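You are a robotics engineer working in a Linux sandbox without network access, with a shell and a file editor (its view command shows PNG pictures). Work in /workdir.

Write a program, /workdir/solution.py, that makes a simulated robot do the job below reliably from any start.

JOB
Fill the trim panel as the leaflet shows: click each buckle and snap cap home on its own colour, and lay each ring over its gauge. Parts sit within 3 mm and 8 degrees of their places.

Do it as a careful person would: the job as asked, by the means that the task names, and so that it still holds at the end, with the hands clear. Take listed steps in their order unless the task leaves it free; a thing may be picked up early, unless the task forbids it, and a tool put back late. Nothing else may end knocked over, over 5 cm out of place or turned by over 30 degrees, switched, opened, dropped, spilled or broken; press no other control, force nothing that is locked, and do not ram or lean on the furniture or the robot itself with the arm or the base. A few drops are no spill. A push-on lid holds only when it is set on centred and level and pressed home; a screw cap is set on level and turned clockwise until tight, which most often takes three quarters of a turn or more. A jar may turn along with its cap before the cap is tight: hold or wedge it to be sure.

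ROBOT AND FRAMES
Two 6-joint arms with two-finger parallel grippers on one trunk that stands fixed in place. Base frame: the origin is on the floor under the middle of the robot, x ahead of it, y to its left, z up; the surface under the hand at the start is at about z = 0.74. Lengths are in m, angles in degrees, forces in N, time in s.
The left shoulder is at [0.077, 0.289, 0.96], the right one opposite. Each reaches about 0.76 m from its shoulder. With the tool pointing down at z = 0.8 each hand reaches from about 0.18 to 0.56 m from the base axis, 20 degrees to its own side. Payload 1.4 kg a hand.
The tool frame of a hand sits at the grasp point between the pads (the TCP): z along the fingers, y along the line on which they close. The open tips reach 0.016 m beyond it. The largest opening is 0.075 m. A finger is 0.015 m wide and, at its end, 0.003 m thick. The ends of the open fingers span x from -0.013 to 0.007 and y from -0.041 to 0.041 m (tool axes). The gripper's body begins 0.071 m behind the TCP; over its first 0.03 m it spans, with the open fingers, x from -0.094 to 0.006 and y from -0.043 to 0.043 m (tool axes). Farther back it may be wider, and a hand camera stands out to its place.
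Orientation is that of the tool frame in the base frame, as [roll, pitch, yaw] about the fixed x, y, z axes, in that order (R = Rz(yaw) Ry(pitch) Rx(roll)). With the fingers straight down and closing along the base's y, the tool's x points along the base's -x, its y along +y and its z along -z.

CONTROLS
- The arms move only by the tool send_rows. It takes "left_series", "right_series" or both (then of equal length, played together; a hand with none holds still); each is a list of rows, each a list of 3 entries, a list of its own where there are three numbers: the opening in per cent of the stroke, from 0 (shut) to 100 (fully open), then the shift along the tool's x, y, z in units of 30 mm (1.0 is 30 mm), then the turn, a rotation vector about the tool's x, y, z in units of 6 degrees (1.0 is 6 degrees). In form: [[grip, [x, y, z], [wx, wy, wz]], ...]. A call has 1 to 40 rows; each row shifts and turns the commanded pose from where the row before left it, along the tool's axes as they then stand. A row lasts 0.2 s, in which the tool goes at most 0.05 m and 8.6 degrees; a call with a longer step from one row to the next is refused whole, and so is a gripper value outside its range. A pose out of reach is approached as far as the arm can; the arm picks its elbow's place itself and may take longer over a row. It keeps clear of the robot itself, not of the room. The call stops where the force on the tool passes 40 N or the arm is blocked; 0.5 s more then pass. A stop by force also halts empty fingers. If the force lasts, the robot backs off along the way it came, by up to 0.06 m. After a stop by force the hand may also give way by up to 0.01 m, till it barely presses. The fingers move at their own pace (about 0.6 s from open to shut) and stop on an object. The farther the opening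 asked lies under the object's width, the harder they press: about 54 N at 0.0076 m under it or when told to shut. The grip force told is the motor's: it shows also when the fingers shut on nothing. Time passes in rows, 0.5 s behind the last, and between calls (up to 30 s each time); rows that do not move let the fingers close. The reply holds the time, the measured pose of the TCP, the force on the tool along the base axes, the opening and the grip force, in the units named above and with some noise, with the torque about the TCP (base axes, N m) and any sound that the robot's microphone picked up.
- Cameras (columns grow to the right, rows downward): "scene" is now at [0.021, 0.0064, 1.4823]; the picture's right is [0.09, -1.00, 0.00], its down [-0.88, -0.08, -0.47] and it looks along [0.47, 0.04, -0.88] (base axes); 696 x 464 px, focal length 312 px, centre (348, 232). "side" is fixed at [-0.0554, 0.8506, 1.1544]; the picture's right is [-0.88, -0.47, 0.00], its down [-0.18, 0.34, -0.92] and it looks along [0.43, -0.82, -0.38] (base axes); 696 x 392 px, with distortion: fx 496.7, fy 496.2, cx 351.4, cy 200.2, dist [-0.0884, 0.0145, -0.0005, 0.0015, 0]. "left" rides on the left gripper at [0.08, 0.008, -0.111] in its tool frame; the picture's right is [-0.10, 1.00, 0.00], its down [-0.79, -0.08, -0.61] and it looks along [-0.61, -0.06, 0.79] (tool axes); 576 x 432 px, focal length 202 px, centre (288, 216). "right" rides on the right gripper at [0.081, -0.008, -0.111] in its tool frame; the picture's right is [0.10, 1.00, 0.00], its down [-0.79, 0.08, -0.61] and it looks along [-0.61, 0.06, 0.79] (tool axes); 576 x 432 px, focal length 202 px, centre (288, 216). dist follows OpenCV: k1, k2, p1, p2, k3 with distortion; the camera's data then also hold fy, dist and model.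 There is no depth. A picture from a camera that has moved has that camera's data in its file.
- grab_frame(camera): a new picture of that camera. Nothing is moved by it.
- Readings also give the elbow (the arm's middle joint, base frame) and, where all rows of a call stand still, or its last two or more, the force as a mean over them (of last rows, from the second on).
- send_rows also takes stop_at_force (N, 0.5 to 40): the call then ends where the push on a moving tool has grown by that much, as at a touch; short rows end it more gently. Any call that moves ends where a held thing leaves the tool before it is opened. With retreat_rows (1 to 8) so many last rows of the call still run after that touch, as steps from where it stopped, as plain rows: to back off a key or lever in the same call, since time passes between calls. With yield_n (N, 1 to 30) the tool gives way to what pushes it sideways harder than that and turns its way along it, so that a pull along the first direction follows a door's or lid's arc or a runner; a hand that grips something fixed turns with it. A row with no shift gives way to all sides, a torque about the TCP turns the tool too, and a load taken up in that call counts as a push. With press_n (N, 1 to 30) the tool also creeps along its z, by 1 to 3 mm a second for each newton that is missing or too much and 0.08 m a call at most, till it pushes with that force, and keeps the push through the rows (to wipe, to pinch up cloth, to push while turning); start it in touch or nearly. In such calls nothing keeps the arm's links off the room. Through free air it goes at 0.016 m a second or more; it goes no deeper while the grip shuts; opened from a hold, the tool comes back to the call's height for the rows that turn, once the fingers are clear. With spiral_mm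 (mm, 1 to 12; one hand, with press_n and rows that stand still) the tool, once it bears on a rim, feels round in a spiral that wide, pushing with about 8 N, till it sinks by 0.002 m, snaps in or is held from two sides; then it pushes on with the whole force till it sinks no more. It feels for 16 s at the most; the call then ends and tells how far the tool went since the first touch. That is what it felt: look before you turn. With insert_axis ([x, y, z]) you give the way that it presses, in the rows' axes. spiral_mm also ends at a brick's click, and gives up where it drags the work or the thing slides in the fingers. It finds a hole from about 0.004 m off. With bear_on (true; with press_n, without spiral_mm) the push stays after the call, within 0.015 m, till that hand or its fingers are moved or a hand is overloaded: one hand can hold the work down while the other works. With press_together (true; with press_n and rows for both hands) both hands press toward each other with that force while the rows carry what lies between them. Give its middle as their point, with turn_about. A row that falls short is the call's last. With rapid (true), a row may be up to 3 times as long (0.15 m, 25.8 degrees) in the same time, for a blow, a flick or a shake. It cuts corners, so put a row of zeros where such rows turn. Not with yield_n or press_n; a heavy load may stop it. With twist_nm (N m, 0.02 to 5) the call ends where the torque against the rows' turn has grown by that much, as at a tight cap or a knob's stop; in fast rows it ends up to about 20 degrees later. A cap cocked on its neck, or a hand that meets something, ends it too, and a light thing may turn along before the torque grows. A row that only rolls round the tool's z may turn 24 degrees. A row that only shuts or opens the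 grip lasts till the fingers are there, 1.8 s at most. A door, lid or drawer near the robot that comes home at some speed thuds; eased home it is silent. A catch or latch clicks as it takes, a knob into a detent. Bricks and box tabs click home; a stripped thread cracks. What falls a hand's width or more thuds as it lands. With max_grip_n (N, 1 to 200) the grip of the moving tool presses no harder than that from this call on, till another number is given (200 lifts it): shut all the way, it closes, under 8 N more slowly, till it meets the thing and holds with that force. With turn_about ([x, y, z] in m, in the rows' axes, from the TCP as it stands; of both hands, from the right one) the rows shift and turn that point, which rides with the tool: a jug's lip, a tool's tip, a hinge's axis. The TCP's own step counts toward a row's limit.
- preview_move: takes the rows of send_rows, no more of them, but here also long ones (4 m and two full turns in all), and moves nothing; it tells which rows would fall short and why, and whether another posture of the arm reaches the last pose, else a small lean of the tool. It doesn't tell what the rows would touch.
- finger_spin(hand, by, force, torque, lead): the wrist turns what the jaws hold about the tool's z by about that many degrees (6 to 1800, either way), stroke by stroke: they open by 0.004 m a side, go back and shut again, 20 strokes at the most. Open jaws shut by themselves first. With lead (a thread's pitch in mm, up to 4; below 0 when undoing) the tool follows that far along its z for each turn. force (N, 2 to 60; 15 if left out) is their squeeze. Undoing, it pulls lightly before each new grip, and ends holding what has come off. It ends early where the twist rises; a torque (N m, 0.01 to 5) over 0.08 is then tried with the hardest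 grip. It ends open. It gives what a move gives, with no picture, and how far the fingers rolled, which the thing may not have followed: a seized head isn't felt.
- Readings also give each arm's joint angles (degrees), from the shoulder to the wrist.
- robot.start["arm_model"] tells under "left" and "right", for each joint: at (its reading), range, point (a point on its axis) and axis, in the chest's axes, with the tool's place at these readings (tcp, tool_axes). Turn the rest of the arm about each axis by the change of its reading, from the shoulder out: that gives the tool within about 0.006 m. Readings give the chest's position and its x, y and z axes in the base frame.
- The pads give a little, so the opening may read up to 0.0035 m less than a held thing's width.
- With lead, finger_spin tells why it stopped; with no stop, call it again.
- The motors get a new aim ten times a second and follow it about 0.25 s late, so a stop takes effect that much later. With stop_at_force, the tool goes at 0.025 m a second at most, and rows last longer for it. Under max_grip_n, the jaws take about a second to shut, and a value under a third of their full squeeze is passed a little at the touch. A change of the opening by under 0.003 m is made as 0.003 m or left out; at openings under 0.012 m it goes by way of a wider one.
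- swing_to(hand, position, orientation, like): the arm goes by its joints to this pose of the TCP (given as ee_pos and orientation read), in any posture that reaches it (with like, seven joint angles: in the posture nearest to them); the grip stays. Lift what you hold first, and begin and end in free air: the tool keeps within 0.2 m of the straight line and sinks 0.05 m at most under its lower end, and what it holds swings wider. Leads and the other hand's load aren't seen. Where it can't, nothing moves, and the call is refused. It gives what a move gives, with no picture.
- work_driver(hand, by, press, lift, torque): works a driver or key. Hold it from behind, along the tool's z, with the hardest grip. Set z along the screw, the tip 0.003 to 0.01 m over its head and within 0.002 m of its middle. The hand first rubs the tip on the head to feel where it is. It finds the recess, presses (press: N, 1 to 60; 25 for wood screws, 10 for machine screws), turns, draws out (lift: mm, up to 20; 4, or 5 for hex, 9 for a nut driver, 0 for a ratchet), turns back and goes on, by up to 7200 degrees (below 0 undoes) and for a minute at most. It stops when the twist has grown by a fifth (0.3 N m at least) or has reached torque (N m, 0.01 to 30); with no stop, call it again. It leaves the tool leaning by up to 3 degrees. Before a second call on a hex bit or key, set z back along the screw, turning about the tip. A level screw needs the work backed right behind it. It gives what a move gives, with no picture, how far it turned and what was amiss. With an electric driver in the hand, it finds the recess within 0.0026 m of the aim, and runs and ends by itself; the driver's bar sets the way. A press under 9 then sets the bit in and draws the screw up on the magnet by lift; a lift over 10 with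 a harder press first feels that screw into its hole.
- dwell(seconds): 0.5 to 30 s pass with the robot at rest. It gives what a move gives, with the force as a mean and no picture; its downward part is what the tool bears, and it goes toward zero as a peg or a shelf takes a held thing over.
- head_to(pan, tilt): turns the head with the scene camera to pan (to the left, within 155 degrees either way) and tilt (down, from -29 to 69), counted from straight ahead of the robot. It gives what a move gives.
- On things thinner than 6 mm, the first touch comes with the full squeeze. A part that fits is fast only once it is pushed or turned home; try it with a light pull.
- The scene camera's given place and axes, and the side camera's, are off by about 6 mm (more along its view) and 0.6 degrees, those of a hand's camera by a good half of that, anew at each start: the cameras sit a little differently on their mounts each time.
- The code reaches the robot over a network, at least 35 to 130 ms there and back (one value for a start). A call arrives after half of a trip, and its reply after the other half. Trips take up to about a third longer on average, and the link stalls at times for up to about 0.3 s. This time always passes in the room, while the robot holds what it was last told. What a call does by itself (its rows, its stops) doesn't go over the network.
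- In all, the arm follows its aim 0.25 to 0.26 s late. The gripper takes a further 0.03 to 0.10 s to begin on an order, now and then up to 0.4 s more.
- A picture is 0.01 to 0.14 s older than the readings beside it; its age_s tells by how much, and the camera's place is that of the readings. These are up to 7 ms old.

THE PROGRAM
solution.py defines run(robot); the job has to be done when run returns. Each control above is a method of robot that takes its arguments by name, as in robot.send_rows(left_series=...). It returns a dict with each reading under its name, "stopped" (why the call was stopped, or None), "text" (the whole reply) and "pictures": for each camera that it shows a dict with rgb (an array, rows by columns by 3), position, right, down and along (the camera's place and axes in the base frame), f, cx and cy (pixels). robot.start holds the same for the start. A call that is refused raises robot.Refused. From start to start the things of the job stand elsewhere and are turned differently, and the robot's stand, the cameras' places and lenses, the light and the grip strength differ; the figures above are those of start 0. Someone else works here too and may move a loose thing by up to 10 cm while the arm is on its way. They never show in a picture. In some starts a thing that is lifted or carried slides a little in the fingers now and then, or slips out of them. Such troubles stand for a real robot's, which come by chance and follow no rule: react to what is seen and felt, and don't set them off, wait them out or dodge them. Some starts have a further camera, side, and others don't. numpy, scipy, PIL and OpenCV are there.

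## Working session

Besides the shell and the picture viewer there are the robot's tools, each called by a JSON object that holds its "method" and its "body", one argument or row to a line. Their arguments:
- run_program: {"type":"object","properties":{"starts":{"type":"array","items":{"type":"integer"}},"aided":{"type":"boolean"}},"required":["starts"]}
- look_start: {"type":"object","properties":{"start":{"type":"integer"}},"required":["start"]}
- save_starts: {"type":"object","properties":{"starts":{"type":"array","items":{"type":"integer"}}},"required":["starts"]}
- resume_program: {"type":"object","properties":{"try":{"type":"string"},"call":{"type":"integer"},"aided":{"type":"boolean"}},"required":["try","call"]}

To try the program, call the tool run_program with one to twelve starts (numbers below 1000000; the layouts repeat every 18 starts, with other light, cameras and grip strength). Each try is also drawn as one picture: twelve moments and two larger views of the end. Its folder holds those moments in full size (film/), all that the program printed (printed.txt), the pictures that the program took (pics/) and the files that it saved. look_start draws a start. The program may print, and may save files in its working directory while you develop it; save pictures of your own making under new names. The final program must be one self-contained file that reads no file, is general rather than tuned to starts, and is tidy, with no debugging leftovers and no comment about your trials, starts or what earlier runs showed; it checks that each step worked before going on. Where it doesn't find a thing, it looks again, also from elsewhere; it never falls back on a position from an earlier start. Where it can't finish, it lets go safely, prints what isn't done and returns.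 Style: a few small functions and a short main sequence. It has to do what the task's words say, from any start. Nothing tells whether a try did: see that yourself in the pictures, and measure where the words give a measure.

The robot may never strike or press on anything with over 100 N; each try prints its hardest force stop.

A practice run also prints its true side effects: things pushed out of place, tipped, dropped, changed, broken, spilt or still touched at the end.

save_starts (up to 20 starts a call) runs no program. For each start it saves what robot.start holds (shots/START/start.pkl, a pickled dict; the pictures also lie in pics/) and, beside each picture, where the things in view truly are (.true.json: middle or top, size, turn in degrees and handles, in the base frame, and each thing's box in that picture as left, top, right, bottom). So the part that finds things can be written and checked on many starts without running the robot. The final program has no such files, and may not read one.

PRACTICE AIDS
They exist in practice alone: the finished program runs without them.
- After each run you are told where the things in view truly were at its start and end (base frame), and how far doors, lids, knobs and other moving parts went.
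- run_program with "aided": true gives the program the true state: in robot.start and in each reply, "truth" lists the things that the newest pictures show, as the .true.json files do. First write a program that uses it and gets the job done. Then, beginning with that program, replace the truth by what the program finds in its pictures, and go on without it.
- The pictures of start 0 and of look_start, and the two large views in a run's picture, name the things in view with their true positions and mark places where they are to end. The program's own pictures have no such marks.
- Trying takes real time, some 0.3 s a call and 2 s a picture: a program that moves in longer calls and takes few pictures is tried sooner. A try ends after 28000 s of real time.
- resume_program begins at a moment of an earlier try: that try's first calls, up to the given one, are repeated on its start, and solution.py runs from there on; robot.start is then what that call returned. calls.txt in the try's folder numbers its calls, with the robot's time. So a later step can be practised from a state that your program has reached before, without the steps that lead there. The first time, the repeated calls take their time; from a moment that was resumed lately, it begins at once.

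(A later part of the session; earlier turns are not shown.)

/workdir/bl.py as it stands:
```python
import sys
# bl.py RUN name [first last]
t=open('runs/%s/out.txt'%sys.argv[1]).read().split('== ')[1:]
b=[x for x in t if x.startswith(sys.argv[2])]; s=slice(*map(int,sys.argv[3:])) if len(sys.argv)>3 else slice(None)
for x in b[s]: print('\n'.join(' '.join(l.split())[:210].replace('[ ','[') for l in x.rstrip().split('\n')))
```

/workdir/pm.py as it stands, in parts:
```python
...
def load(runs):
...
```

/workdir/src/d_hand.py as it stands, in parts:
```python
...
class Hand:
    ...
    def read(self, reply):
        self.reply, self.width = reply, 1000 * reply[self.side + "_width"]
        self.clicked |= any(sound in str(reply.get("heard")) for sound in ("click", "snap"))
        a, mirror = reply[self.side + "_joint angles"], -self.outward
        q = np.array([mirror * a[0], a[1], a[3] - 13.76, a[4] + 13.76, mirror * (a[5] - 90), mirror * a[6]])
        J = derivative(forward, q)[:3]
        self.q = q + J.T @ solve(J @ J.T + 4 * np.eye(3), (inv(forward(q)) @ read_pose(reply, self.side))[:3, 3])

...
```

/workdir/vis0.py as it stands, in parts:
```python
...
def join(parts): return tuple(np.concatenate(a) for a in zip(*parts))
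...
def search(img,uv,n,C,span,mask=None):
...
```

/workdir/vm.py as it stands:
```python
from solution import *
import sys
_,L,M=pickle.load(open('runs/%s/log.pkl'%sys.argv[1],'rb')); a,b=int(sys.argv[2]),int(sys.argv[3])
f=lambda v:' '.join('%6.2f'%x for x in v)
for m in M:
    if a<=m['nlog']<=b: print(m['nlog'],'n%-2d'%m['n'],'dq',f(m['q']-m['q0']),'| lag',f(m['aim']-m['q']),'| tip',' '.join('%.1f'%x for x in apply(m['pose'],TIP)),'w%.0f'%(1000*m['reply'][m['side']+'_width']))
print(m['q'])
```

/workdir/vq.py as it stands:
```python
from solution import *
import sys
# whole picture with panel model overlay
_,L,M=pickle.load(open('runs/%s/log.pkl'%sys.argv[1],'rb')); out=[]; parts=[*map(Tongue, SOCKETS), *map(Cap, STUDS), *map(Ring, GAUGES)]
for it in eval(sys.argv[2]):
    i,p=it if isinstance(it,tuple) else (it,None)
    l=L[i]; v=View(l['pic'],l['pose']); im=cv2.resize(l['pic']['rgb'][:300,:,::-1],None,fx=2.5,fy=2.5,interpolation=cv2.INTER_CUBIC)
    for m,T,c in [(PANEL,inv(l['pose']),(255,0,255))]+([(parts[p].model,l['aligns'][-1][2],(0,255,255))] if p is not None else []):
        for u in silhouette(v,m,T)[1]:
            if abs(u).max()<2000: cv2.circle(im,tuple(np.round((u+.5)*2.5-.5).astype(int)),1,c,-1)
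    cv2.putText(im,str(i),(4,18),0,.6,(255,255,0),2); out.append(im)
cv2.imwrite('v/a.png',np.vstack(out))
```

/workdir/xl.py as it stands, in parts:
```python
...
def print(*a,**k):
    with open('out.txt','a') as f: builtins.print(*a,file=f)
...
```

View /workdir/v/a.png

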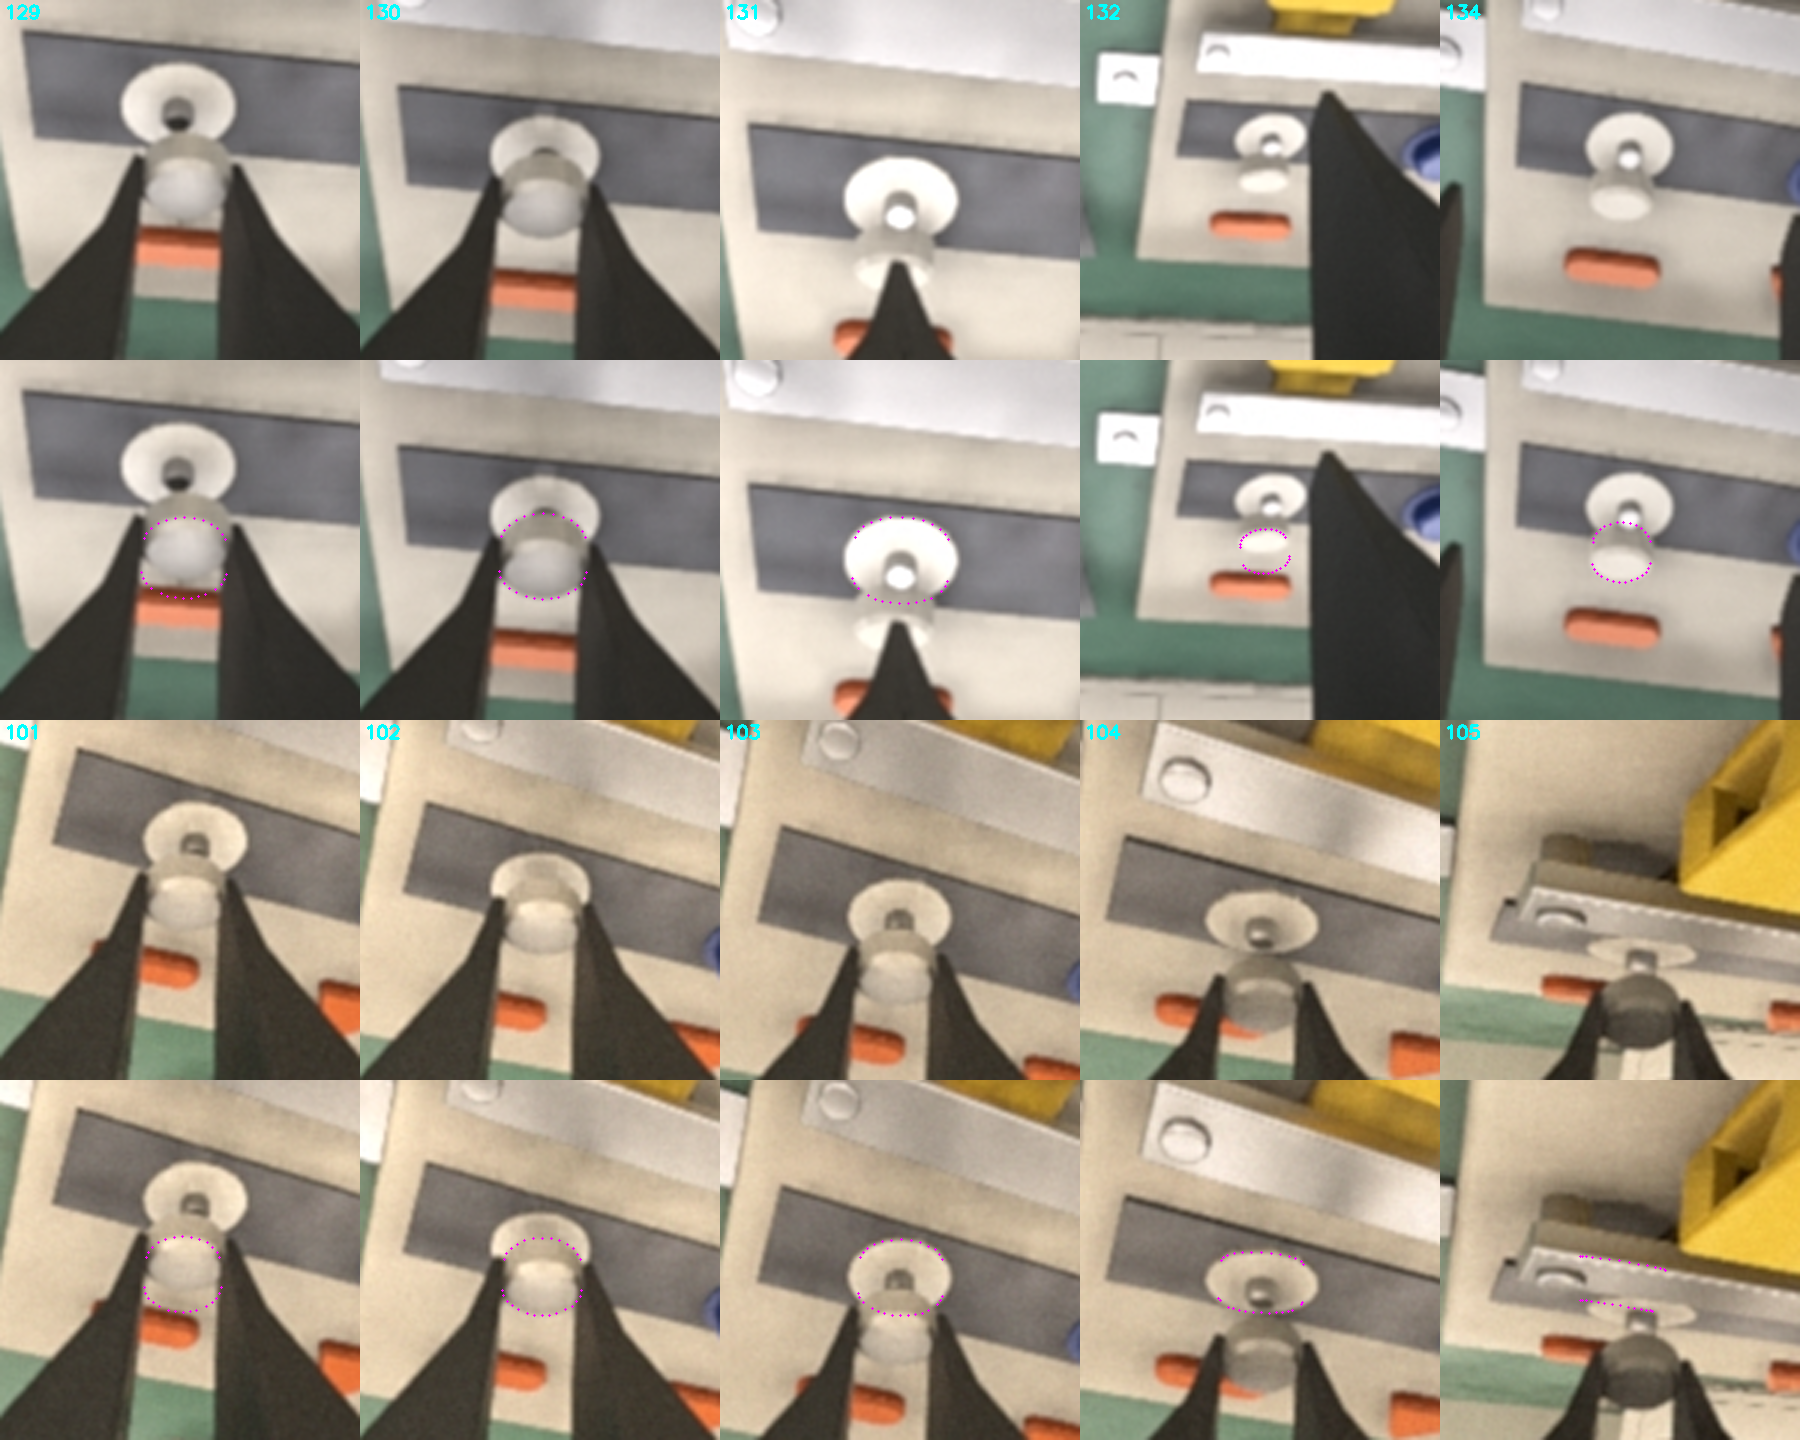

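```bash
cd /workdir; cat > t.py <<'E'
import glob,re,numpy as np
np.set_printoptions(precision=1,suppress=True,linewidth=200)
A={}
for d in sorted(glob.glob('runs/031_start*')):
    for b in open(d+'/out.txt').read().split('== ')[1:]:
        name=' '.join(b.split()[:2]); first=True
        for l in b.split('\n'):
            if 'left the tool' in l: print(d[-2:],name,'LEFT',l.split()[1],'first' if first else 'later')
            m=re.search(r'lined (\w+) w (\S+) slip \[(.*?)\] aim \[.*?\](.*)',l)
            if m and ':' in m[4]:
                s=np.array(m[3].split(),float)
                if first:
                    A.setdefault(name.split()[1],[]).append(s)
                    if np.linalg.norm(s[:3])>2.5 or np.linalg.norm(s[3:])>5: print(d[-2:],name,m[1],m[2],s,m[4][:100])
                first=False
for k,v in A.items(): print(k,len(v),np.median(v,0),np.percentile(abs(np.array(v)),80,axis=0))
E
python t.py
```

```text
37 white buckle False 34.8 [-3.4  1.4 12.3  2.  13.  -6.4]  22:60/61,63 23:59/42,77 T[433, -70, 762] y-92.0 t93
37 white cap LEFT 879 first
37 white cap False 0.0 [-19.7  -1.4  -5.3  -0.5  19.3  -0.1]  129:95/78 130:96/93 131:95/41,62 T[563, -199, 756] y-131.0 t0
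39 black buckle True 34.8 [ 2.4  0.   0.8  0.3 -1.3 -0.5]  34:81/79 35:77/76 36:80/81 T[382, -102, 763] y-90.0 t93
39 D ring True 46.4 [-2.3 -0.3 -1.1  0.1 -0.5  1.3]  135:92/79 136:91/72 137:90/73 138:94/79 139:93/74 T[575, 78, 762] y-93.0 t1
40 white cap False 18.5 [ 7.7  4.5  8.9  2.4 14.2 -0. ]  87:91/64,92 T[513, -49, 756] y8.0 t0
41 blue cap True 18.2 [ 2.4  0.3  0.8 -0.1 -0.9 -0. ]  95:97/94 96:95/94 T[560, -151, 765] y133.0 t1
41 white cap False 18.6 [-16.1  -0.3  -2.5   0.1  16.9  -0. ]  101:92/75 102:92/64,64 103:94/57,77 T[563, -149, 756] y133.0 t0
42 green buckle True 34.8 [ 2.7  0.8  1.7  0.9 -1.  -2.6]  29:65/75 30:62/71 31:68/67 T[482, -85, 758] y-88.0 t93
42 yellow cap False 18.6 [  2.6  -1.4 -16.1   3.5  21.4   0. ]  59:85/73 60:87/81 61:87/66,87 62:89/81 63:86/68,96 T[612, 116, 765] y99.0 t1
42 D ring True 42.6 [-0.1  0.1  0.1  2.3  0.3 -7.3]  124:80/89 125:84/84 126:84/83 127:84/77 128:85/82 T[667, 29, 758] y-92.0 t2
42 D ring LEFT 921 later
44 white buckle False 34.7 [ 3.2 -1.3 12.5 -1.8 13.   3. ]  25:70/68,81 T[483, -18, 764] y-90.0 t92
44 black cap False 18.6 [ 6.9  2.3 11.   1.  13.5  0. ]  87:95/87 88:93/75 89:93/68,100 T[613, -84, 761] y133.0 t0
44 D ring LEFT 891 first
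44 D ring LEFT 943 first
44 D ring False 4.7 [ 0.3 -2.7 -5.9  3.6  9.7 15.5]  137:88/73 138:82/73 139:91/73 140:91/71 141:86/56,74 T[672, 8, 757] y-84.0 t4
44 square ring False 39.7 [ 2.2  0.1  1.2 -0.6  7.4 -0.7]  148:35/89 T[668, -50, 757] y-90.0 t1
44 square ring False 39.7 [ 2.1  0.1 -0.6 -1.7 -5.8  1.4]  153:11/87 T[655, -53, 755] y-88.0 t9
44 square ring LEFT 1029 later
45 D ring False 45.9 [ 2.1  0.2  1.6 -0.1 -8.7 -1.8]  145:48/87 146:39/72 147:38/89 148:37/96 149:30/94 T[662, -22, 756] y-89.0 t8
45 D ring LEFT 1146 first
49 square ring True 39.9 [ 3.1 -0.   0.5 -0.8 -1.9  1.1]  139:80/80 140:87/87 141:80/85 142:86/83 143:86/83 T[674, -50, 758] y-91.0 t0
49 square ring False 39.9 [ 0.3  0.   2.2 -2.6 10.6 -0.3]  148:88/73 149:91/73 T[682, -49, 763] y-93.0 t7
51 red cap True 18.5 [ 2.6 -0.   1.2 -0.  -1.3 -0. ]  100:95/100 101:94/100 102:91/100 T[610, 83, 763] y84.0 t0
51 D ring True 45.1 [-2.  -0.2 -0.6 -1.  -4.8  5.5]  159:88/89 160:92/86 161:87/84 162:89/84 163:92/89 T[671, 131, 758] y-93.0 t6
51 square ring False 39.6 [ 2.9  0.6  1.6  0.4 -8.   2.1]  169:86/98 170:83/92 171:93/79 172:87/78 173:83/86 T[673, 50, 751] y0.0 t1
51 square ring True 39.6 [ 1.1 -1.3  1.1 -0.2 -5.4 -0.3]  178:63/94 179:77/87 180:68/80 181:70/94 182:95/76 T[673, 49, 753] y0.0 t5
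51 triangle ring True 45.5 [ 0.6  0.1  1.1  1.8  1.  -5.1]  188:88/77 189:86/87 190:87/75 191:88/89 192:90/73 T[670, -27, 767] y29.0 t1
buckle 71 [ 0.9 -0.1  0.   0.  -1.2 -0.3] [1.7 0.3 0.6 0.4 1.7 0.9]
cap 79 [ 0.1  0.  -0.1  0.   0.3  0. ] [1.  0.2 0.6 0.1 1.2 0. ]
ring 72 [-0.5  0.   0.  -0.1 -0.1  0.1] [1.7 0.4 1.  0.7 1.6 1.8]
```

```bash
cd /workdir; python bl.py 031_start42 "D ring" 0 2; python bl.py 031_start44 "D ring" 0 3; python bl.py 031_start45 "D ring" 0 3; python bl.py 031_start49 "D ring" 0 4
```

```text
D ring call 804
locate True [-123.1 -265. 6.5 -10.7] 117:90/89,76,72,77,92 59/58/41 72/56/43
plan right cost 24 tilt 4 [-173. -160. -8. -30.]
pick True w 46.7/46.3 [0.2 0. 1.7 0. -0. 0. ] 118:74/96 119:81/97
put [-156.2 -148.1 56. 149.9]
D ring call 828
locate True [-169.1 -156.2 -8. -28.7] 120:32/98,85,69,38,98 68/67/41 77/64/28
plan left cost 18 tilt 44 final
pick True w 42.9/46.7 [-2.9 0.6 -5.4 0.4 1.9 0. ] 121:55/84 122:38/86 123:38/85
lined True w 42.6 slip [-0.1 0.1 0.1 2.3 0.3 -7.3] aim [-0.1 -0.6 -0. -4. 1.8 0.2] 124:80/89 125:84/84 126:84/83 127:84/77 128:85/82 T[667, 29, 758] y-92.0 t2
lower [-0.2 -0.7 3.2 -4.1 1.8 0.3] tip 7.0
rub [-0. -0.8 3.1 -4.1 1.8 0.3] tip 6.9
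STOPPED 921 stopped in row 3 (left hand): the held thing left the tool; the commanded pose is now the measured one
lined True w 4.9 slip [-0.7 -0. 0. 0.6 -2. -2.7] aim [0.7 -0.4 -0. -1.4 -2.3 0.4] 129:77/73 130:79/76 131:75/80 132:84/71 133:82/75 T[668, 28, 758] y-88.0 t4
lower [1.9 -0.2 5.5 -1.5 -2.5 0.5] tip 9.2
rub [1.9 -1.3 5. -1.6 -2.6 0.3] tip 8.7
put [76.4 74.6 54. -175.4]
D ring call 842
locate True [-55.7 -287.2 6.5 -13.5] 127:93/82,81,73,76,82 59/57/42 70/56/44
plan right cost 26 tilt 10 [-173. -160. -8. -30.]
pick True w 46.8/46.3 [2.5 0. 6. 0. -0.8 0. ] 128:90/92 129:91/88
put [-159.2 -148.4 52.2 148.7]
D ring call 868
locate True [-166. -159.1 -8. -29.1] 130:31/98,85,44,35,98 64/64/42 78/66/27
plan left cost 19 tilt 44 final
pick True w 42.8/46.7 [-4.5 0.9 -5.9 0.3 1.4 0. ] 131:44/81 132:41/84 133:46/82
STOPPED 891 stopped in row 4 (left hand): the held thing left the tool; the commanded pose is now the measured one
lined False w 0.0 slip [0. 0. 0. -0. -0. 0.] aim [-340.3 -101.2 -270.6 16.9 21.1 -26.9] T[672, 110, 751] y-28.0 t0
put [-168.1 -167.8 48. 143.3]
D ring call 898
locate True [-173.3 -176.9 -8. -43.9] 134:38/98,82,38,50,97 67/66/44 76/64/24
plan left cost 19 tilt 44 final
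pick True w 42.5/46.7 [-5.1 1.1 -6.1 0.5 2.3 0. ] 135:39/86 136:31/82
STOPPED 943 stopped in row 3 (left hand): the held thing left the tool; the commanded pose is now the measured one
lined False w 4.7 slip [0.3 -2.7 -5.9 3.6 9.7 15.5] aim [1.2 -5. 0.2 -0.7 11.1 19.7] 137:88/73 138:82/73 139:91/73 140:91/71 141:86/56,74 T[672, 8, 757] y-84.0 t4
put [76.2 74.5 58.7 178. ]
D ring call 1074
locate True [-113.3 -281.5 6.5 -19.4] 142:89/100,78,67,76,100 38/38/22 54/46/35
plan right cost 23 tilt 46 final
pick True w 46.2/46.7 [0.1 0. 0.1 -0.1 0.7 0. ] 143:70/85 144:64/85
lined False w 45.9 slip [2.1 0.2 1.6 -0.1 -8.7 -1.8] aim [1.1 1.8 0. 0.5 -7.7 -1.4] 145:48/87 146:39/72 147:38/89 148:37/96 149:30/94 T[662, -22, 756] y-89.0 t8
lined False w 45.9 slip [0. 0. 0. 0. 0. 0.] aim [1.1 1.8 0. 0.5 -7.7 -1.4] T[662, -22, 756] y-89.0 t8
lined False w 45.9 slip [0. 0. 0. 0. 0. 0.] aim [1.1 1.8 0. 0.5 -7.7 -1.4] T[662, -22, 756] y-89.0 t8
lined False w 45.9 slip [0. 0. 0. 0. 0. 0.] aim [1.1 1.8 0. 0.5 -7.7 -1.4] T[662, -22, 756] y-89.0 t8
STOPPED 1124 stopped in row 2 (right hand): the force on the tool passed its limit at 40 N (the readings are from after the
put [-168.7 67.2 52.3 -154.2]
D ring call 1131
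locate True [-171.4 58.8 -8. 16.5] 150:86/98,71,51,35,97 50/48/23 61/52/21
plan right cost 23 tilt 46 final
STOPPED 1146 stopped in row 3 (right hand): the held thing left the tool; the commanded pose is now the measured one
pick False w 35.0/46.7 151:55/88 152:55/85
D ring call 1161
locate True [-170.1 83.4 -8. 25.5] 153:85/97,77,52,51,94 45/45/24 64/53/23
plan right cost 23 tilt 46 final
pick False w 35.0/46.7 154:43/89 155:41/88 156:40/80
D ring call 719
locate True [-34.5 -318.7 6.5 -0.7] 116:100/98,86,72,76,98 65/64/44 72/55/41
plan right cost 24 tilt 12 [-173. -160. -8. -30.]
pick True w 46.8/46.3 [0.2 0. -0.3 0. 0. 0. ] 117:90/97 118:92/92
put [-159.4 -150.5 53.3 148.9]
D ring call 743
locate True [-169.8 -161.3 -8. -29.3] 119:35/98,88,50,38,98 75/74/45 72/63/27
plan left cost 17 tilt 42 final
pick False w 35.4/46.7 120:49/80 121:39/89 122:39/85
D ring call 773
locate True [-176.9 -187.7 -8. -50.4] 123:48/100,84,67,61,100 72/72/43 72/61/22
plan left cost 17 tilt 44 final
pick False w 35.1/46.7 124:22/75 125:16/82 126:15/78
D ring call 806
locate True [-178.6 -189. -8. -33.2] 127:50/98,86,40,48,97 76/74/44 71/60/23
plan left cost 17 tilt 44 final
HEARD thud
pick False w 35.1/46.7 128:31/81 129:30/76
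```

```bash
cd /workdir; python vm.py 031_start44 134 134 | head -14 | cut -c1-150; python vm.py 031_start49 123 123 | head -12| cut -c1-150; python vq.py 031_start44 "[(133,13)]"; cp v/a.png v/b.png; python vq.py 031_start49 "[(122,13)]";  python -c "
import cv2,numpy as np
cv2.imwrite('v/a.png',np.vstack([cv2.imread('v/b.png'),cv2.imread('v/a.png')]))"
```

```text
134 n2  dq   0.03   0.03  -0.07  -0.59   0.02  -0.00 | lag  -0.03  -0.08  -0.23   0.10  -0.02   0.00 | tip -169.9 -165.0 4.6 w60
134 n1  dq   0.00   1.04  -0.03  -0.04   0.00  -0.00 | lag  -0.00   1.79  -0.27   0.04  -0.00   0.00 | tip -171.6 -162.5 -4.9 w60
134 n1  dq  -0.03   0.02  -0.00  -0.01  -0.02   0.00 | lag   0.03   2.18  -0.30   0.01   0.02  -0.00 | tip -171.8 -162.6 -5.1 w60
134 n1  dq  -0.00   0.03  -0.02   0.00  -0.00   0.00 | lag   0.00   2.31  -0.28  -0.00   0.00  -0.00 | tip -171.8 -162.6 -5.2 w60
134 n1  dq  -0.05   0.00  -0.00  -0.00  -0.09  -0.00 | lag   0.05   2.46  -0.30   0.00   0.09   0.00 | tip -172.3 -162.9 -5.2 w60
134 n1  dq  -0.04   0.01  -0.02   0.08   0.01  -0.00 | lag   0.04   2.60  -0.28  -0.08  -0.01   0.00 | tip -172.6 -163.3 -5.2 w60
134 n1  dq   0.05   0.11  -0.20  -0.60  -0.51   0.10 | lag  -0.01   2.49  -0.09   0.51   0.50  -0.10 | tip -169.7 -164.3 -3.7 w43
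134 n3  dq   0.02  -3.20   0.03  -0.27  -0.21   0.00 | lag  -0.02  -2.69  -0.33   0.27   0.21  -0.00 | tip -162.8 -173.1 29.1 w0
134 n1  dq  -0.01   0.00   0.01   0.00   0.00  -0.00 | lag   0.01  -0.05  -0.31  -0.00  -0.00   0.00 | tip -162.9 -173.1 29.0 w0
134 n1  dq  -0.01  -0.01  -0.00   0.00   0.00  -0.00 | lag   0.02  -0.05  -0.30  -0.00  -0.00   0.00 | tip -163.0 -173.2 29.1 w35
134 n1  dq   0.06  -0.40   0.01  -0.09   0.01  -0.00 | lag  -0.06  -2.43  -0.31   0.09  -0.01   0.00 | tip -161.6 -174.1 33.6 w35
134 n3  dq   0.02  -2.40  -0.02  -0.02  -0.00   0.00 | lag  -0.02  -2.30  -0.28   0.02   0.00  -0.00 | tip -157.5 -179.9 60.0 w35
134 n23 dq 118.10 -58.86  54.32  55.39   8.50  12.10 | lag   0.00  -1.37   0.58   0.79   0.65   0.20 | tip -440.4 544.5 152.5 w35
134 n22 dq  73.17  19.54  -3.36 -29.20  -0.78  -2.91 | lag   0.13   0.89   0.28  -0.75   0.58   0.55 | tip -210.9 -185.7 71.9 w75
123 n2  dq   0.02   0.04  -0.02   0.57   0.70  -0.00 | lag  -0.02  -0.09  -0.28  -0.17  -0.23   0.00 | tip -174.6 -168.2 0.7 w61
123 n1  dq  -0.08   0.58   0.05  -0.06  -0.01   0.00 | lag   0.08   2.01  -0.35   0.06   0.01  -0.00 | tip -175.7 -166.4 -5.4 w61
123 n1  dq  -0.02   0.01  -0.01  -0.01   0.01  -0.00 | lag   0.02   2.15  -0.29   0.01  -0.01   0.00 | tip -175.8 -166.6 -5.4 w61
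123 n1  dq  -0.03   0.01   0.01   0.00   0.01  -0.00 | lag   0.03   2.29  -0.31  -0.00  -0.01   0.00 | tip -176.1 -166.7 -5.6 w61
123 n1  dq  -0.03   0.02  -0.01  -0.01  -0.09  -0.00 | lag   0.03   2.42  -0.29   0.01   0.09   0.00 | tip -176.4 -166.9 -5.7 w61
123 n1  dq  -0.01   0.03  -0.02   0.00  -0.03   0.01 | lag   0.01   2.54  -0.28  -0.00   0.03  -0.01 | tip -176.4 -167.0 -5.8 w61
123 n1  dq   0.05   0.71  -0.56  -1.65  -0.48  -0.01 | lag  -0.04   1.83   0.28   1.65   0.51   0.00 | tip -172.4 -170.2 -7.3 w5
123 n1  dq   0.08  -0.14   0.02  -0.02  -0.10   0.10 | lag  -0.08   0.09  -0.32   0.02   0.10  -0.10 | tip -172.2 -170.0 -7.4 w5
123 n1  dq  -0.01   0.01  -0.01  -0.01  -0.10  -0.00 | lag  -0.08   0.08  -0.32   0.03   0.20  -0.10 | tip -172.0 -169.8 -7.4 w35
123 n4  dq   0.15  -3.90  -0.18   0.04  -0.01   0.10 | lag  -0.15  -2.37  -0.12  -0.04   0.01  -0.10 | tip -163.3 -180.9 35.0 w35
123 n2  dq   0.02  -2.62   0.02   0.02  -0.08  -0.00 | lag  -0.02  -1.97  -0.32  -0.02   0.08   0.00 | tip -159.1 -186.8 63.5 w35
123 n23 dq 120.59 -58.27  54.96  57.91  11.26  13.91 | lag  -0.03  -1.10   0.85   0.49   0.67   0.29 | tip -427.0 528.9 155.5 w35
```

View /workdir/v/a.png

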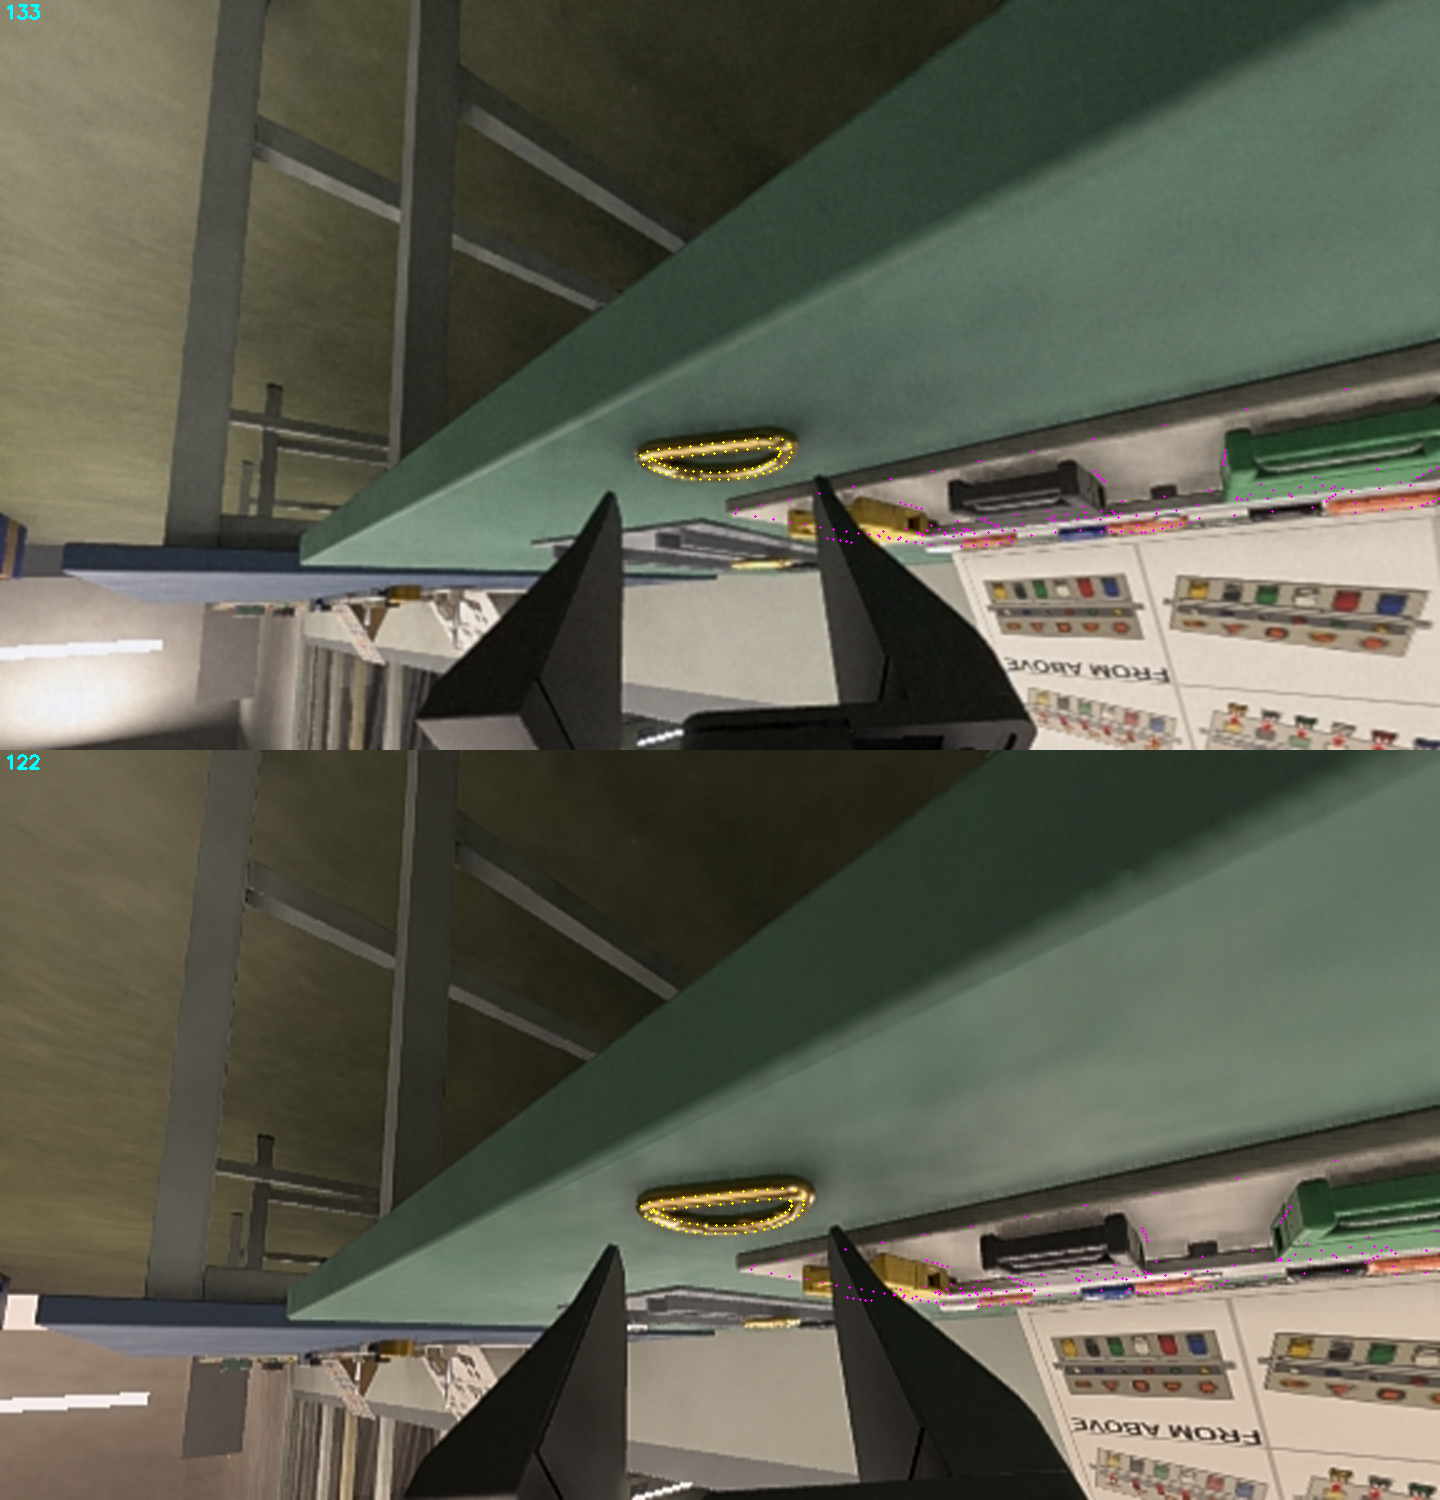

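```bash
cd /workdir; python bl.py 031_start36 "D ring" 1 9 | grep -v "^plan\|AJAR"; python bl.py 031_start38 "D ring" 0 1; python bl.py 031_start39 "D ring" 1 2;  python bl.py 031_start52 "triangle" 0 2; python bl.py 031_start44 "triangle" 1 3; python bl.py 031_start49 "square" 0 1
```

```text
D ring call 825
locate True [-162.8 -218.3 -8. -59.2] 127:23/81,61,56,59,81 62/61/36 69/54/38
pick True w 46.0/46.3 [-3. 0. -5.1 0. 1.5 0. ] 128:50/69 129:44/69 130:38/75
lined True w 45.2 slip [-1.6 0.4 0.4 -0.3 -1.6 1.7] aim [-0.2 0.2 -0. -0.1 -1.8 0.1] 131:94/84 132:92/85 133:93/80 T[522, 129, 763] y-89.0 t1
lower [1.1 0.7 -1.5 -0.1 -1.9 0.2] tip 1.5
rub [2.1 0.6 -2.2 -0.1 -2.1 0.2] tip 0.8
home False [-0.5 -0.2 -1.2 0.3 5. -0.9] 134:94/82 T[522, 130, 751] y-91.0 t0
D ring call 871
pick True w 46.4/46.3 [-0.7 0. -1.6 0. 0. 0. ] 135:94/80 136:93/80 137:92/82
lined True w 46.4 slip [-0.8 0.3 -0.8 0. -0.4 1.6] aim [-0.1 -0.4 -0. 0.3 -0.6 0.2] 138:94/86 139:92/86 140:93/85 141:93/88 142:91/86 T[528, 129, 761] y-90.0 t2
lower [-1.3 0.1 -1.4 0.5 -0.2 0.2] tip -0.4
home False [-0.7 -0.7 -1.2 -1. 5.3 -1. ] 143:94/85 T[522, 130, 751] y-90.0 t0
D ring call 925
pick True w 46.4/46.3 [-0.2 0. -1. 0. 0.5 0. ] 144:93/82 145:93/78
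lined True w 46.4 slip [-1. 0.5 -1. 0.1 0.4 1.8] aim [-0.3 0.3 -0. 0.7 0.1 -0.1] 146:93/83 147:90/84 T[526, 129, 761] y-90.0 t1
lower [-1.5 0.2 -0.5 0.8 0.4 -0.2] tip -0.1
home False [-0.5 0.1 -0.9 0.3 4.9 0.4] 148:96/80 T[522, 130, 751] y-90.0 t0
D ring call 959
pick True w 46.4/46.3 [-0. 0. -1.4 0. 0.6 0. ] 149:91/81 150:94/82
lined True w 46.4 slip [-1. -0. -1.2 0.2 0.2 1.2] aim [0.1 0.1 0. 0.7 -0. 0. ] 151:92/88 152:92/86 153:96/86 T[526, 129, 762] y-91.0 t1
lower [-1. -0.2 -0.9 0.9 0.3 -0.2] tip 0.0
home False [-0.3 0.2 -1.2 0.1 5. -0.5] 154:95/84 T[522, 130, 751] y-91.0 t0
D ring call 997
pick True w 46.4/46.3 [-1.7 0. -3.4 0. 1.1 0. ] 155:93/82 156:94/81 157:91/81
lined True w 46.4 slip [0.9 -0. -0.4 -0.4 0. 1.5] aim [0.4 0.2 0. 0.1 0.2 -0.2] 158:93/88 159:92/85 160:92/83 T[524, 129, 761] y-90.0 t1
lower [-0.3 -0.4 -2.3 0.2 0.4 -0.3] tip -0.0
home True [0.3 -0.3 -0.8 -2.3 0.8 -1.7] 161:93/81 T[522, 130, 751] y-90.0 t0
D ring call 1159
locate True [-47.7 -324.2 6.5 15.1] 155:96/88,84,72,82,88 67/67/41 68/57/41
plan right cost 3 tilt 30 final
pick True w 46.4/46.3 [-0.5 0. -0.6 0. 0.1 0. ] 156:91/89 157:93/92
lined True w 46.4 slip [0.5 -0.8 -0.7 0. 0.2 0.3] aim [0. -0. 0. -0.4 -0. 0.5] 158:93/91 159:92/91 160:94/89 161:91/86 162:91/90 T[523, 32, 759] y-90.0 t1
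lower [-1.1 0.3 -0.6 -0.5 0.2 0.6] tip -0.8
home False [-1.2 0.2 -0.4 -0.4 4.5 0.2] 163:83/84 T[522, 30, 751] y-90.0 t0
D ring call 777
locate True [-169. -177.2 -8. -43.4] 126:13/90,65,30,32,86 70/69/48 76/59/24
plan left cost 1 tilt 24 final
pick True w 46.4/46.3 [-1.6 0. -2.1 0. 1. 0. ] 127:69/75 128:67/81
lined True w 46.4 slip [-1.9 -0.4 -0. 0.2 0.4 -1.1] aim [-0. 0. 0. -0.3 0.2 0.6] 129:94/78 130:95/75 T[574, 79, 760] y-89.0 t1
lower [-0.4 1. -1.2 -0.2 0.4 0.6] tip -0.7
home False [-0.6 0.1 -0.8 -0.5 4.8 -0.2] 131:98/88 T[572, 80, 751] y-89.0 t0
triangle ring call 842
locate True [-54.7 -415.2 6.5 -1.7] 132:96/86,39,40,50,86 65/62/37 50/29/28
plan right cost 10 tilt 40 final
pick True w 45.6/46.4 [-0.4 -0.2 -0.2 -0.7 1.2 -0. ] 133:54/88 134:58/84 135:43/88
lined True w 45.6 slip [-0.6 0.2 0.1 0.3 3.7 -1.1] aim [-0.2 0.2 -0. -1.2 2. 0.1] 136:53/86 137:48/87 138:72/86 139:69/85 140:78/85 T[624, 14, 765] y-89.0 t3
lower [0.6 -0.1 3.8 -1.1 1.9 0.1] tip 2.2
rub [0.4 -0.3 3.4 -1.2 1.9 0.1] tip 1.9
home False [1.7 1.8 -0.2 6.4 -2.7 1.4] 141:79/88 T[624, 15, 755] y-88.0 t9
triangle ring call 906
AJAR
plan left cost 7 tilt 40 final
pick False w 35.5/46.4 142:66/81 143:58/79 144:64/89
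triangle ring call 1167
locate True [-172.3 -64.5 -8. -0.6] 170:58/88,64,40,35,93 72/68/37 63/42/30
plan right cost 10 tilt 40 final
pick True w 45.6/46.4 [-1.4 -0.8 -1.8 -0.5 0.8 0. ] 171:58/81 172:54/78 173:54/78
lined True w 45.6 slip [0.6 -0.1 -0.4 -0.2 -2.6 -2.5] aim [1.6 0.4 -0. -1.8 -2.6 -0.5] 174:54/82 175:47/90 176:47/92 177:22/95 178:47/86 T[658, -133, 757] y-89.0 t3
lower [25.4 5.4 4.2 -0.3 -8.6 -0.7] tip 4.7
rub [20.7 4.7 -1.1 -0.2 -7.1 -1.1] tip -0.6
home False [9.7 0.3 2.3 2.7 -9.2 3.9] 179:40/51 T[677, -130, 751] y-88.0 t0
triangle ring call 1256
AJAR
plan right cost 17 tilt 44 final
pick False w 35.0/46.4 180:41/78 181:47/79 182:52/79
square ring call 871
locate True [127.5 -326. 6.5 0.2] 135:37/96,77,32,33,95 70/67/36 55/34/32
plan right cost 21 tilt 46 final
pick True w 39.9/39.8 [1.2 0. 4.8 0. -0.1 0. ] 136:10/95 137:10/95 138:11/91
lined True w 39.9 slip [3.1 -0. 0.5 -0.8 -1.9 1.1] aim [1.6 -0.1 0. 0.6 -1.3 0.4] 139:80/80 140:87/87 141:80/85 142:86/83 143:86/83 T[674, -50, 758] y-91.0 t0
lower [4.1 2.4 5.4 0.8 -1.9 0.4] tip -1.3
home False [6.6 1.9 1.2 -0.2 8.3 -1.6] 144:83/82 T[676, -49, 754] y-91.0 t10
```

```bash
cd /workdir; cat > t.py <<'E'
import glob,re,numpy as np
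np.set_printoptions(precision=1,suppress=True,linewidth=200)
ok=[]
for d in sorted(glob.glob('runs/031_start*')):
    for b in open(d+'/out.txt').read().split('== ')[1:]:
        name=' '.join(b.split()[:2])
        if 'cap' not in name or 'press' not in b: continue
        pl=re.search(r'plan (\w+) cost \d+ tilt (\d+)',b); pk=np.array(re.search(r'pick True w (\S+)/\S+ \[(.*?)\]',b)[2].split(),float); w=re.search(r'pick True w (\S+)/',b)[1]
        lo=re.search(r'lower \[(.*?)\] tip (\S+)',b); pr=re.search(r'press (\w+) (\d+) \[(.*?)\] tip (\S+)',b); T=re.search(r'lined True.*T\[(.*?)\] y\S+ t(\d+)',b)
        row=(d[-2:],name[:3],pl[1][0],pl[2],'w',w,'z %.1f'%pk[2],np.array(lo[1].split(),float)[:3],lo[2],pr[1],pr[2],np.array(pr[3].split(),float)[[0,1,2,4]],pr[4],b.count('press'),'t'+T[2])
        if pr[1]=='False': print(*row)
        else: ok.append(row)
print()
for r in ok[::4]: print(*r)
E
python t.py; python bl.py 031_start41 "red buckle" | tail -5;  python bl.py 031_start41 "yellow buckle" | tail -13
```

```text
36 red r 26 w 18.8 z -0.4 [ 0.7  0.4 -0.8] 4.3 False 4 [ 0.5  1.6 -3.5  0.4] 1.5 2 t2
36 whi r 6 w 18.4 z 0.9 [-0.8  0.5 -0.2] 3.5 False 4 [-0.8  1.3 -1.9  0.5] 1.8 4 t0
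37 yel l 26 w 18.6 z -0.3 [-0.  -0.  -0.8] 3.9 False 4 [-0.6  0.5 -2.3 -0.6] 2.4 4 t1
37 bla r 36 w 18.4 z -0.7 [ 0.4 -1.4  2.1] 7.8 False 4 [ 2.6 -1.2 -3.9 -1.3] 1.8 3 t1
39 yel l 8 w 18.8 z 0.4 [-0.1 -0.4 -0.4] 3.7 False 4 [ 0.9 -0.9 -1.4 -0. ] 2.7 4 t1
40 red l 18 w 18.5 z 0.7 [ 0.7 -0.  -0.8] 3.2 False 4 [ 0.2  0.6 -2.9 -0.9] 1.0 3 t1
41 yel l 30 w 18.6 z -0.2 [-0.5  1.6  2. ] 6.4 False 4 [ 0.8  1.7 -3.5 -1.2] 0.9 2 t0
41 red r 30 w 18.6 z -1.3 [ 2.8  2.4 -0.9] 4.8 False 4 [ 1.6  2.8 -4.  -1.7] 1.7 2 t2
42 yel l 36 w 18.6 z 0.5 [ -6.8   0.2 -14.4] 2.7 False 4 [-17.7   1.3 -18.    8. ] -0.8 1 t21
42 bla r 34 w 18.6 z -0.1 [ 1.9 -0.9  0.1] 4.3 False 4 [ 1.2 -0.7 -2.3 -1.3] 1.9 2 t1
42 blu r 30 w 18.8 z 0.6 [ 0.  -0.8 -0.5] 3.5 False 4 [-1.1 -0.7 -4.6 -1.5] -0.6 2 t1
44 whi r 28 w 18.9 z 0.6 [ 2.3 -0.7  0.5] 4.2 False 4 [-1.  -0.  -2.7  0.2] 1.0 3 t0
45 bla r 32 w 18.8 z 0.2 [ 0.9  0.1 -0.6] 3.7 False 4 [-1.5 -0.2 -4.4 -0.3] -0.0 4 t1
45 bla r 32 w 18.5 z 0.6 [1.2 0.3 1.8] 5.8 False 4 [-0.8  0.5 -1.8  0.3] 2.2 3 t1
51 gre l 28 w 18.5 z 1.4 [-0.9 -0.7 -0.2] 3.1 False 4 [-1.3  0.4 -3.2  0.3] 0.1 4 t1
51 whi r 34 w 18.5 z -0.2 [ 1.1  0.8 -0.7] 3.5 False 4 [-0.3  0.  -4.9 -1.3] -0.8 2 t0
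52 red l 22 w 18.5 z -0.2 [ 0.9  1.2 -0.7] 3.4 False 4 [ 0.4  0.2 -3.2 -1.1] 0.9 2 t1

36 yel l 6 w 18.8 z -0.6 [ 0.1 -0.8 -1.2] 4.0 True 2 [ 1.4 -0.7 -1.2  0.6] 4.0 1 t1
37 yel l 26 w 18.6 z 0.4 [ 0.6 -1.2 -0.2] 4.6 True 2 [ 0.7 -0.9 -1.4  2.4] 3.5 1 t1
37 blu r 20 w 18.6 z -0.4 [-0.   1.  -0.7] 4.2 True 2 [ 0.4  0.5 -1.5 -0.4] 3.4 1 t1
38 bla r 12 w 18.8 z 0.3 [-0.5 -0.  -0.3] 4.1 True 2 [-0.3 -0.9 -1.7  0.8] 2.6 1 t2
39 gre l 12 w 18.4 z 0.1 [-0.6 -0.8 -0.8] 3.5 True 2 [ 0.4 -0.7 -0.8 -0. ] 3.5 1 t1
39 whi r 8 w 18.8 z 0.6 [-1.3  0.4 -0.2] 3.7 True 2 [ 0.3  0.2  0.1 -0.2] 4.0 1 t0
40 blu l 28 w 18.7 z 0.4 [-0.4 -0.3 -0.3] 3.9 True 2 [0.8 0.3 0.4 0.6] 4.6 1 t1
41 blu r 24 w 18.2 z -3.1 [-0.8 -1.   1.7] 8.6 True 4 [ 2.7 -1.3 -2.4 -1.1] 4.4 1 t1
42 whi r 36 w 18.6 z -0.1 [ 1.7  0.8 -0.2] 3.5 True 4 [ 0.7  0.  -3.9 -7. ] -0.3 1 t0
44 bla r 34 w 18.6 z 0.2 [1.1 0.4 0.8] 6.1 True 1 [-0.1  0.1 -1.5  0.5] 3.8 1 t1
45 red r 36 w 18.5 z 0.1 [1.3 0.9 0.5] 4.7 True 1 [ 1.5  0.4  1.  -0.7] 5.2 1 t0
49 red r 36 w 18.6 z 0.3 [ 0.   1.9 -0.3] 4.8 True 1 [ 0.7  1.9 -0.3 -0.3] 4.8 1 t1
51 yel l 28 w 18.5 z 1.6 [-0.7  0.3 -0.6] 3.0 True 2 [ 0.8  0.5 -0.6 -0.2] 2.9 1 t1
51 blu r 36 w 18.9 z -0.9 [ 0.2  0.5 -0.9] 4.6 True 1 [ 0.9  0.  -0.4 -0.3] 5.0 1 t1
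52 blu l 32 w 18.6 z -0.5 [-1.4  0.1 -1.3] 3.6 True 2 [-0.8 -1.3 -2.1  1. ] 2.9 1 t1
press False 4 [1.6 1.1 0.1 -0.2 -2.4 0.4] tip 0.3
slide [-3.3 -0.9 1.9 -0.9 -5.5 0.5] tip 1.1
slide [-4.4 -1.5 1.8 -0.8 -5.5 0.4] tip 1.0
slide [-5.3 -2.1 2. -0.8 -5.4 0.3] tip 1.2
home True [-1.7 -0.3 -0.4 -0.6 -1.4 0.1] 19:98/66 T[460, 49, 754] y-90.0 t90
lined True w 35.0 slip [1.3 0.2 -0.4 0.1 -0.7 -0.7] aim [-0.5 -0.4 -0. -0.2 -0.3 0.7] 53:91/90 54:92/92 55:87/98 T[435, -215, 764] y-89.0 t93
lower [-31.9 -0.6 -0.3 -0.3 -2.4 0.6] tip 0.5
slide [-1.7 1. -0.7 0.3 -1.7 0.2] tip 0.2
STOPPED 302 stopped in row 8 (right hand): the arm was blocked (hand on something outside); the commanded pose is now the
STOPPED 303 stopped in row 9 (right hand): the arm was blocked (hand on something outside); the commanded pose is now the
press False 4 [4.1 -1.3 1.8 0.2 -3.8 -0.7] tip 2.1
slide [-30.2 -1.8 0. 0.1 -0.2 -0.1] tip 1.5
lined True w 35.0 slip [0.5 0. -0.6 -0.1 -0.1 0.2] aim [-0.1 -0.2 -0. -0.4 -0.3 0.5] 56:90/98 57:89/96 T[434, -215, 762] y-90.0 t91
lower [-31. 0.1 0.1 -0.4 -2.5 0.5] tip 1.4
slide [-0.5 1.1 -1.1 0.4 -2.5 -0.1] tip 0.2
STOPPED 318 stopped in row 8 (right hand): the arm was blocked (hand on something outside); the commanded pose is now the
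STOPPED 319 stopped in row 9 (right hand): the arm was blocked; the commanded pose is now the measured one
press True 4 [4.3 -0.7 1.2 0.1 -4.3 -0.3] tip 1.9
```

```bash
cd /workdir; python bl.py 031_start36 "black buckle" | tail -4;  python bl.py 031_start41 "black buckle" | tail -9; python bl.py 031_start41 "green buckle" | tail -3; python bl.py 031_start41 "red buckle" | tail -9 | head -4; grep -c "" runs/031_start41/calls.txt; python - <<'E'
from solution import *
for run,a,b in (('031_start41',60,130),('031_start37',366,380)):
  _,L,M=pickle.load(open('runs/%s/log.pkl'%run,'rb'))
  for m in M:
    F=np.array(m['reply'][m['side']+'_wrist_force'])
    if a<=m['call']<=b and m['n']==3 and abs(m['q']-m['q0']).max()<1.5: print(run,m['call'],F,m['reply'].get('heard'),(m['reply']['stopped'] or '')[:50],m['aim']-m['q'])
E
```

```text
slide [-4.5 -1.3 1.9 -1.2 -4.5 -0.1] tip 2.6
slide [-5.7 -1.2 1. -1. -4.5 -0.2] tip 1.7
slide [-6.4 -1.2 0.8 -0.9 -4.5 -0.3] tip 1.5
home True [-2.2 0. 0.3 0. -1.9 0.5] 50:89/66 T[360, -49, 754] y-89.0 t90
lower [-32.4 0.1 -1.2 0.9 -3.4 -0.3] tip 0.1
slide [-1.1 -1.9 -1.4 -0.3 -2.1 -0.5] tip 0.3
STOPPED 237 stopped in row 8 (right hand): the arm was blocked (hand on something outside); the commanded pose is now the
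STOPPED 238 stopped in row 9 (right hand): the arm was blocked (hand on something outside); the commanded pose is now the
press False 4 [3.2 -1.8 0.2 0.2 -3.6 -0.4] tip 1.5
slide [-2.8 0.6 0.4 0.8 -5.4 0. ] tip 1.2
slide [-3.7 0.8 0.3 0.7 -5.5 0.1] tip 1.0
slide [-4.5 0.6 0.3 0.7 -5.6 0. ] tip 1.0
home True [-1.8 0.2 0.3 0.1 -2.3 -0.1] 44:94/65 T[460, -149, 754] y-90.0 t90
slide [-6. -2.8 3.1 -1.6 -4. 0.1] tip 2.7
slide [-6.9 -2.6 2.2 -1.5 -3.9 0. ] tip 1.8
home True [-2.3 -0. 0.6 0.1 -0.5 0.4] 32:93/66 T[461, -83, 754] y-90.0 t90
lined True w 35.0 slip [1.8 -0.1 0. -0.1 -1.3 0.1] aim [0.2 0.6 0. 0.3 -1.1 -0.6] 16:79/90 17:79/88 18:78/90 T[435, 47, 764] y-90.0 t93
lower [-31.4 0.6 -0.2 0.3 -3.2 -0.6] tip -0.2
slide [-0.7 1.4 -0.4 0.1 -1.8 0.3] tip -0.0
STOPPED 91 stopped in row 8 (left hand): the arm was blocked (hand on something outside); the commanded pose is now the m
1126
031_start41 88 [-3.2  0.3  0.2] None  [ 0.5 -0.2 -0.6 -2.8 -1.6  0.1]
031_start41 89 [-6.6  3.8  0.8] None  [ 0.5 -0.2 -0.9 -2.9 -1.7 -0. ]
031_start41 90 [-2.4 -0.5 -0.1] None  [ 0.5 -0.2 -0.7 -3.1 -1.7 -0. ]
031_start41 91 [-0.4 -0.6 -0.8] None stopped in row 8 (left hand): the arm was blocked  [ 0.5 -0.1 -0.8 -2.9 -1.7  0.1]
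031_start41 129 [-7.7  4.8  0.9] None  [ 0.6 -0.1 -0.6 -2.5 -2.   0.2]
031_start41 130 [ 0.  -2.1 -1.1] snap  [ 0.5 -0.3 -0.5 -1.7 -1.5 -0.5]
```

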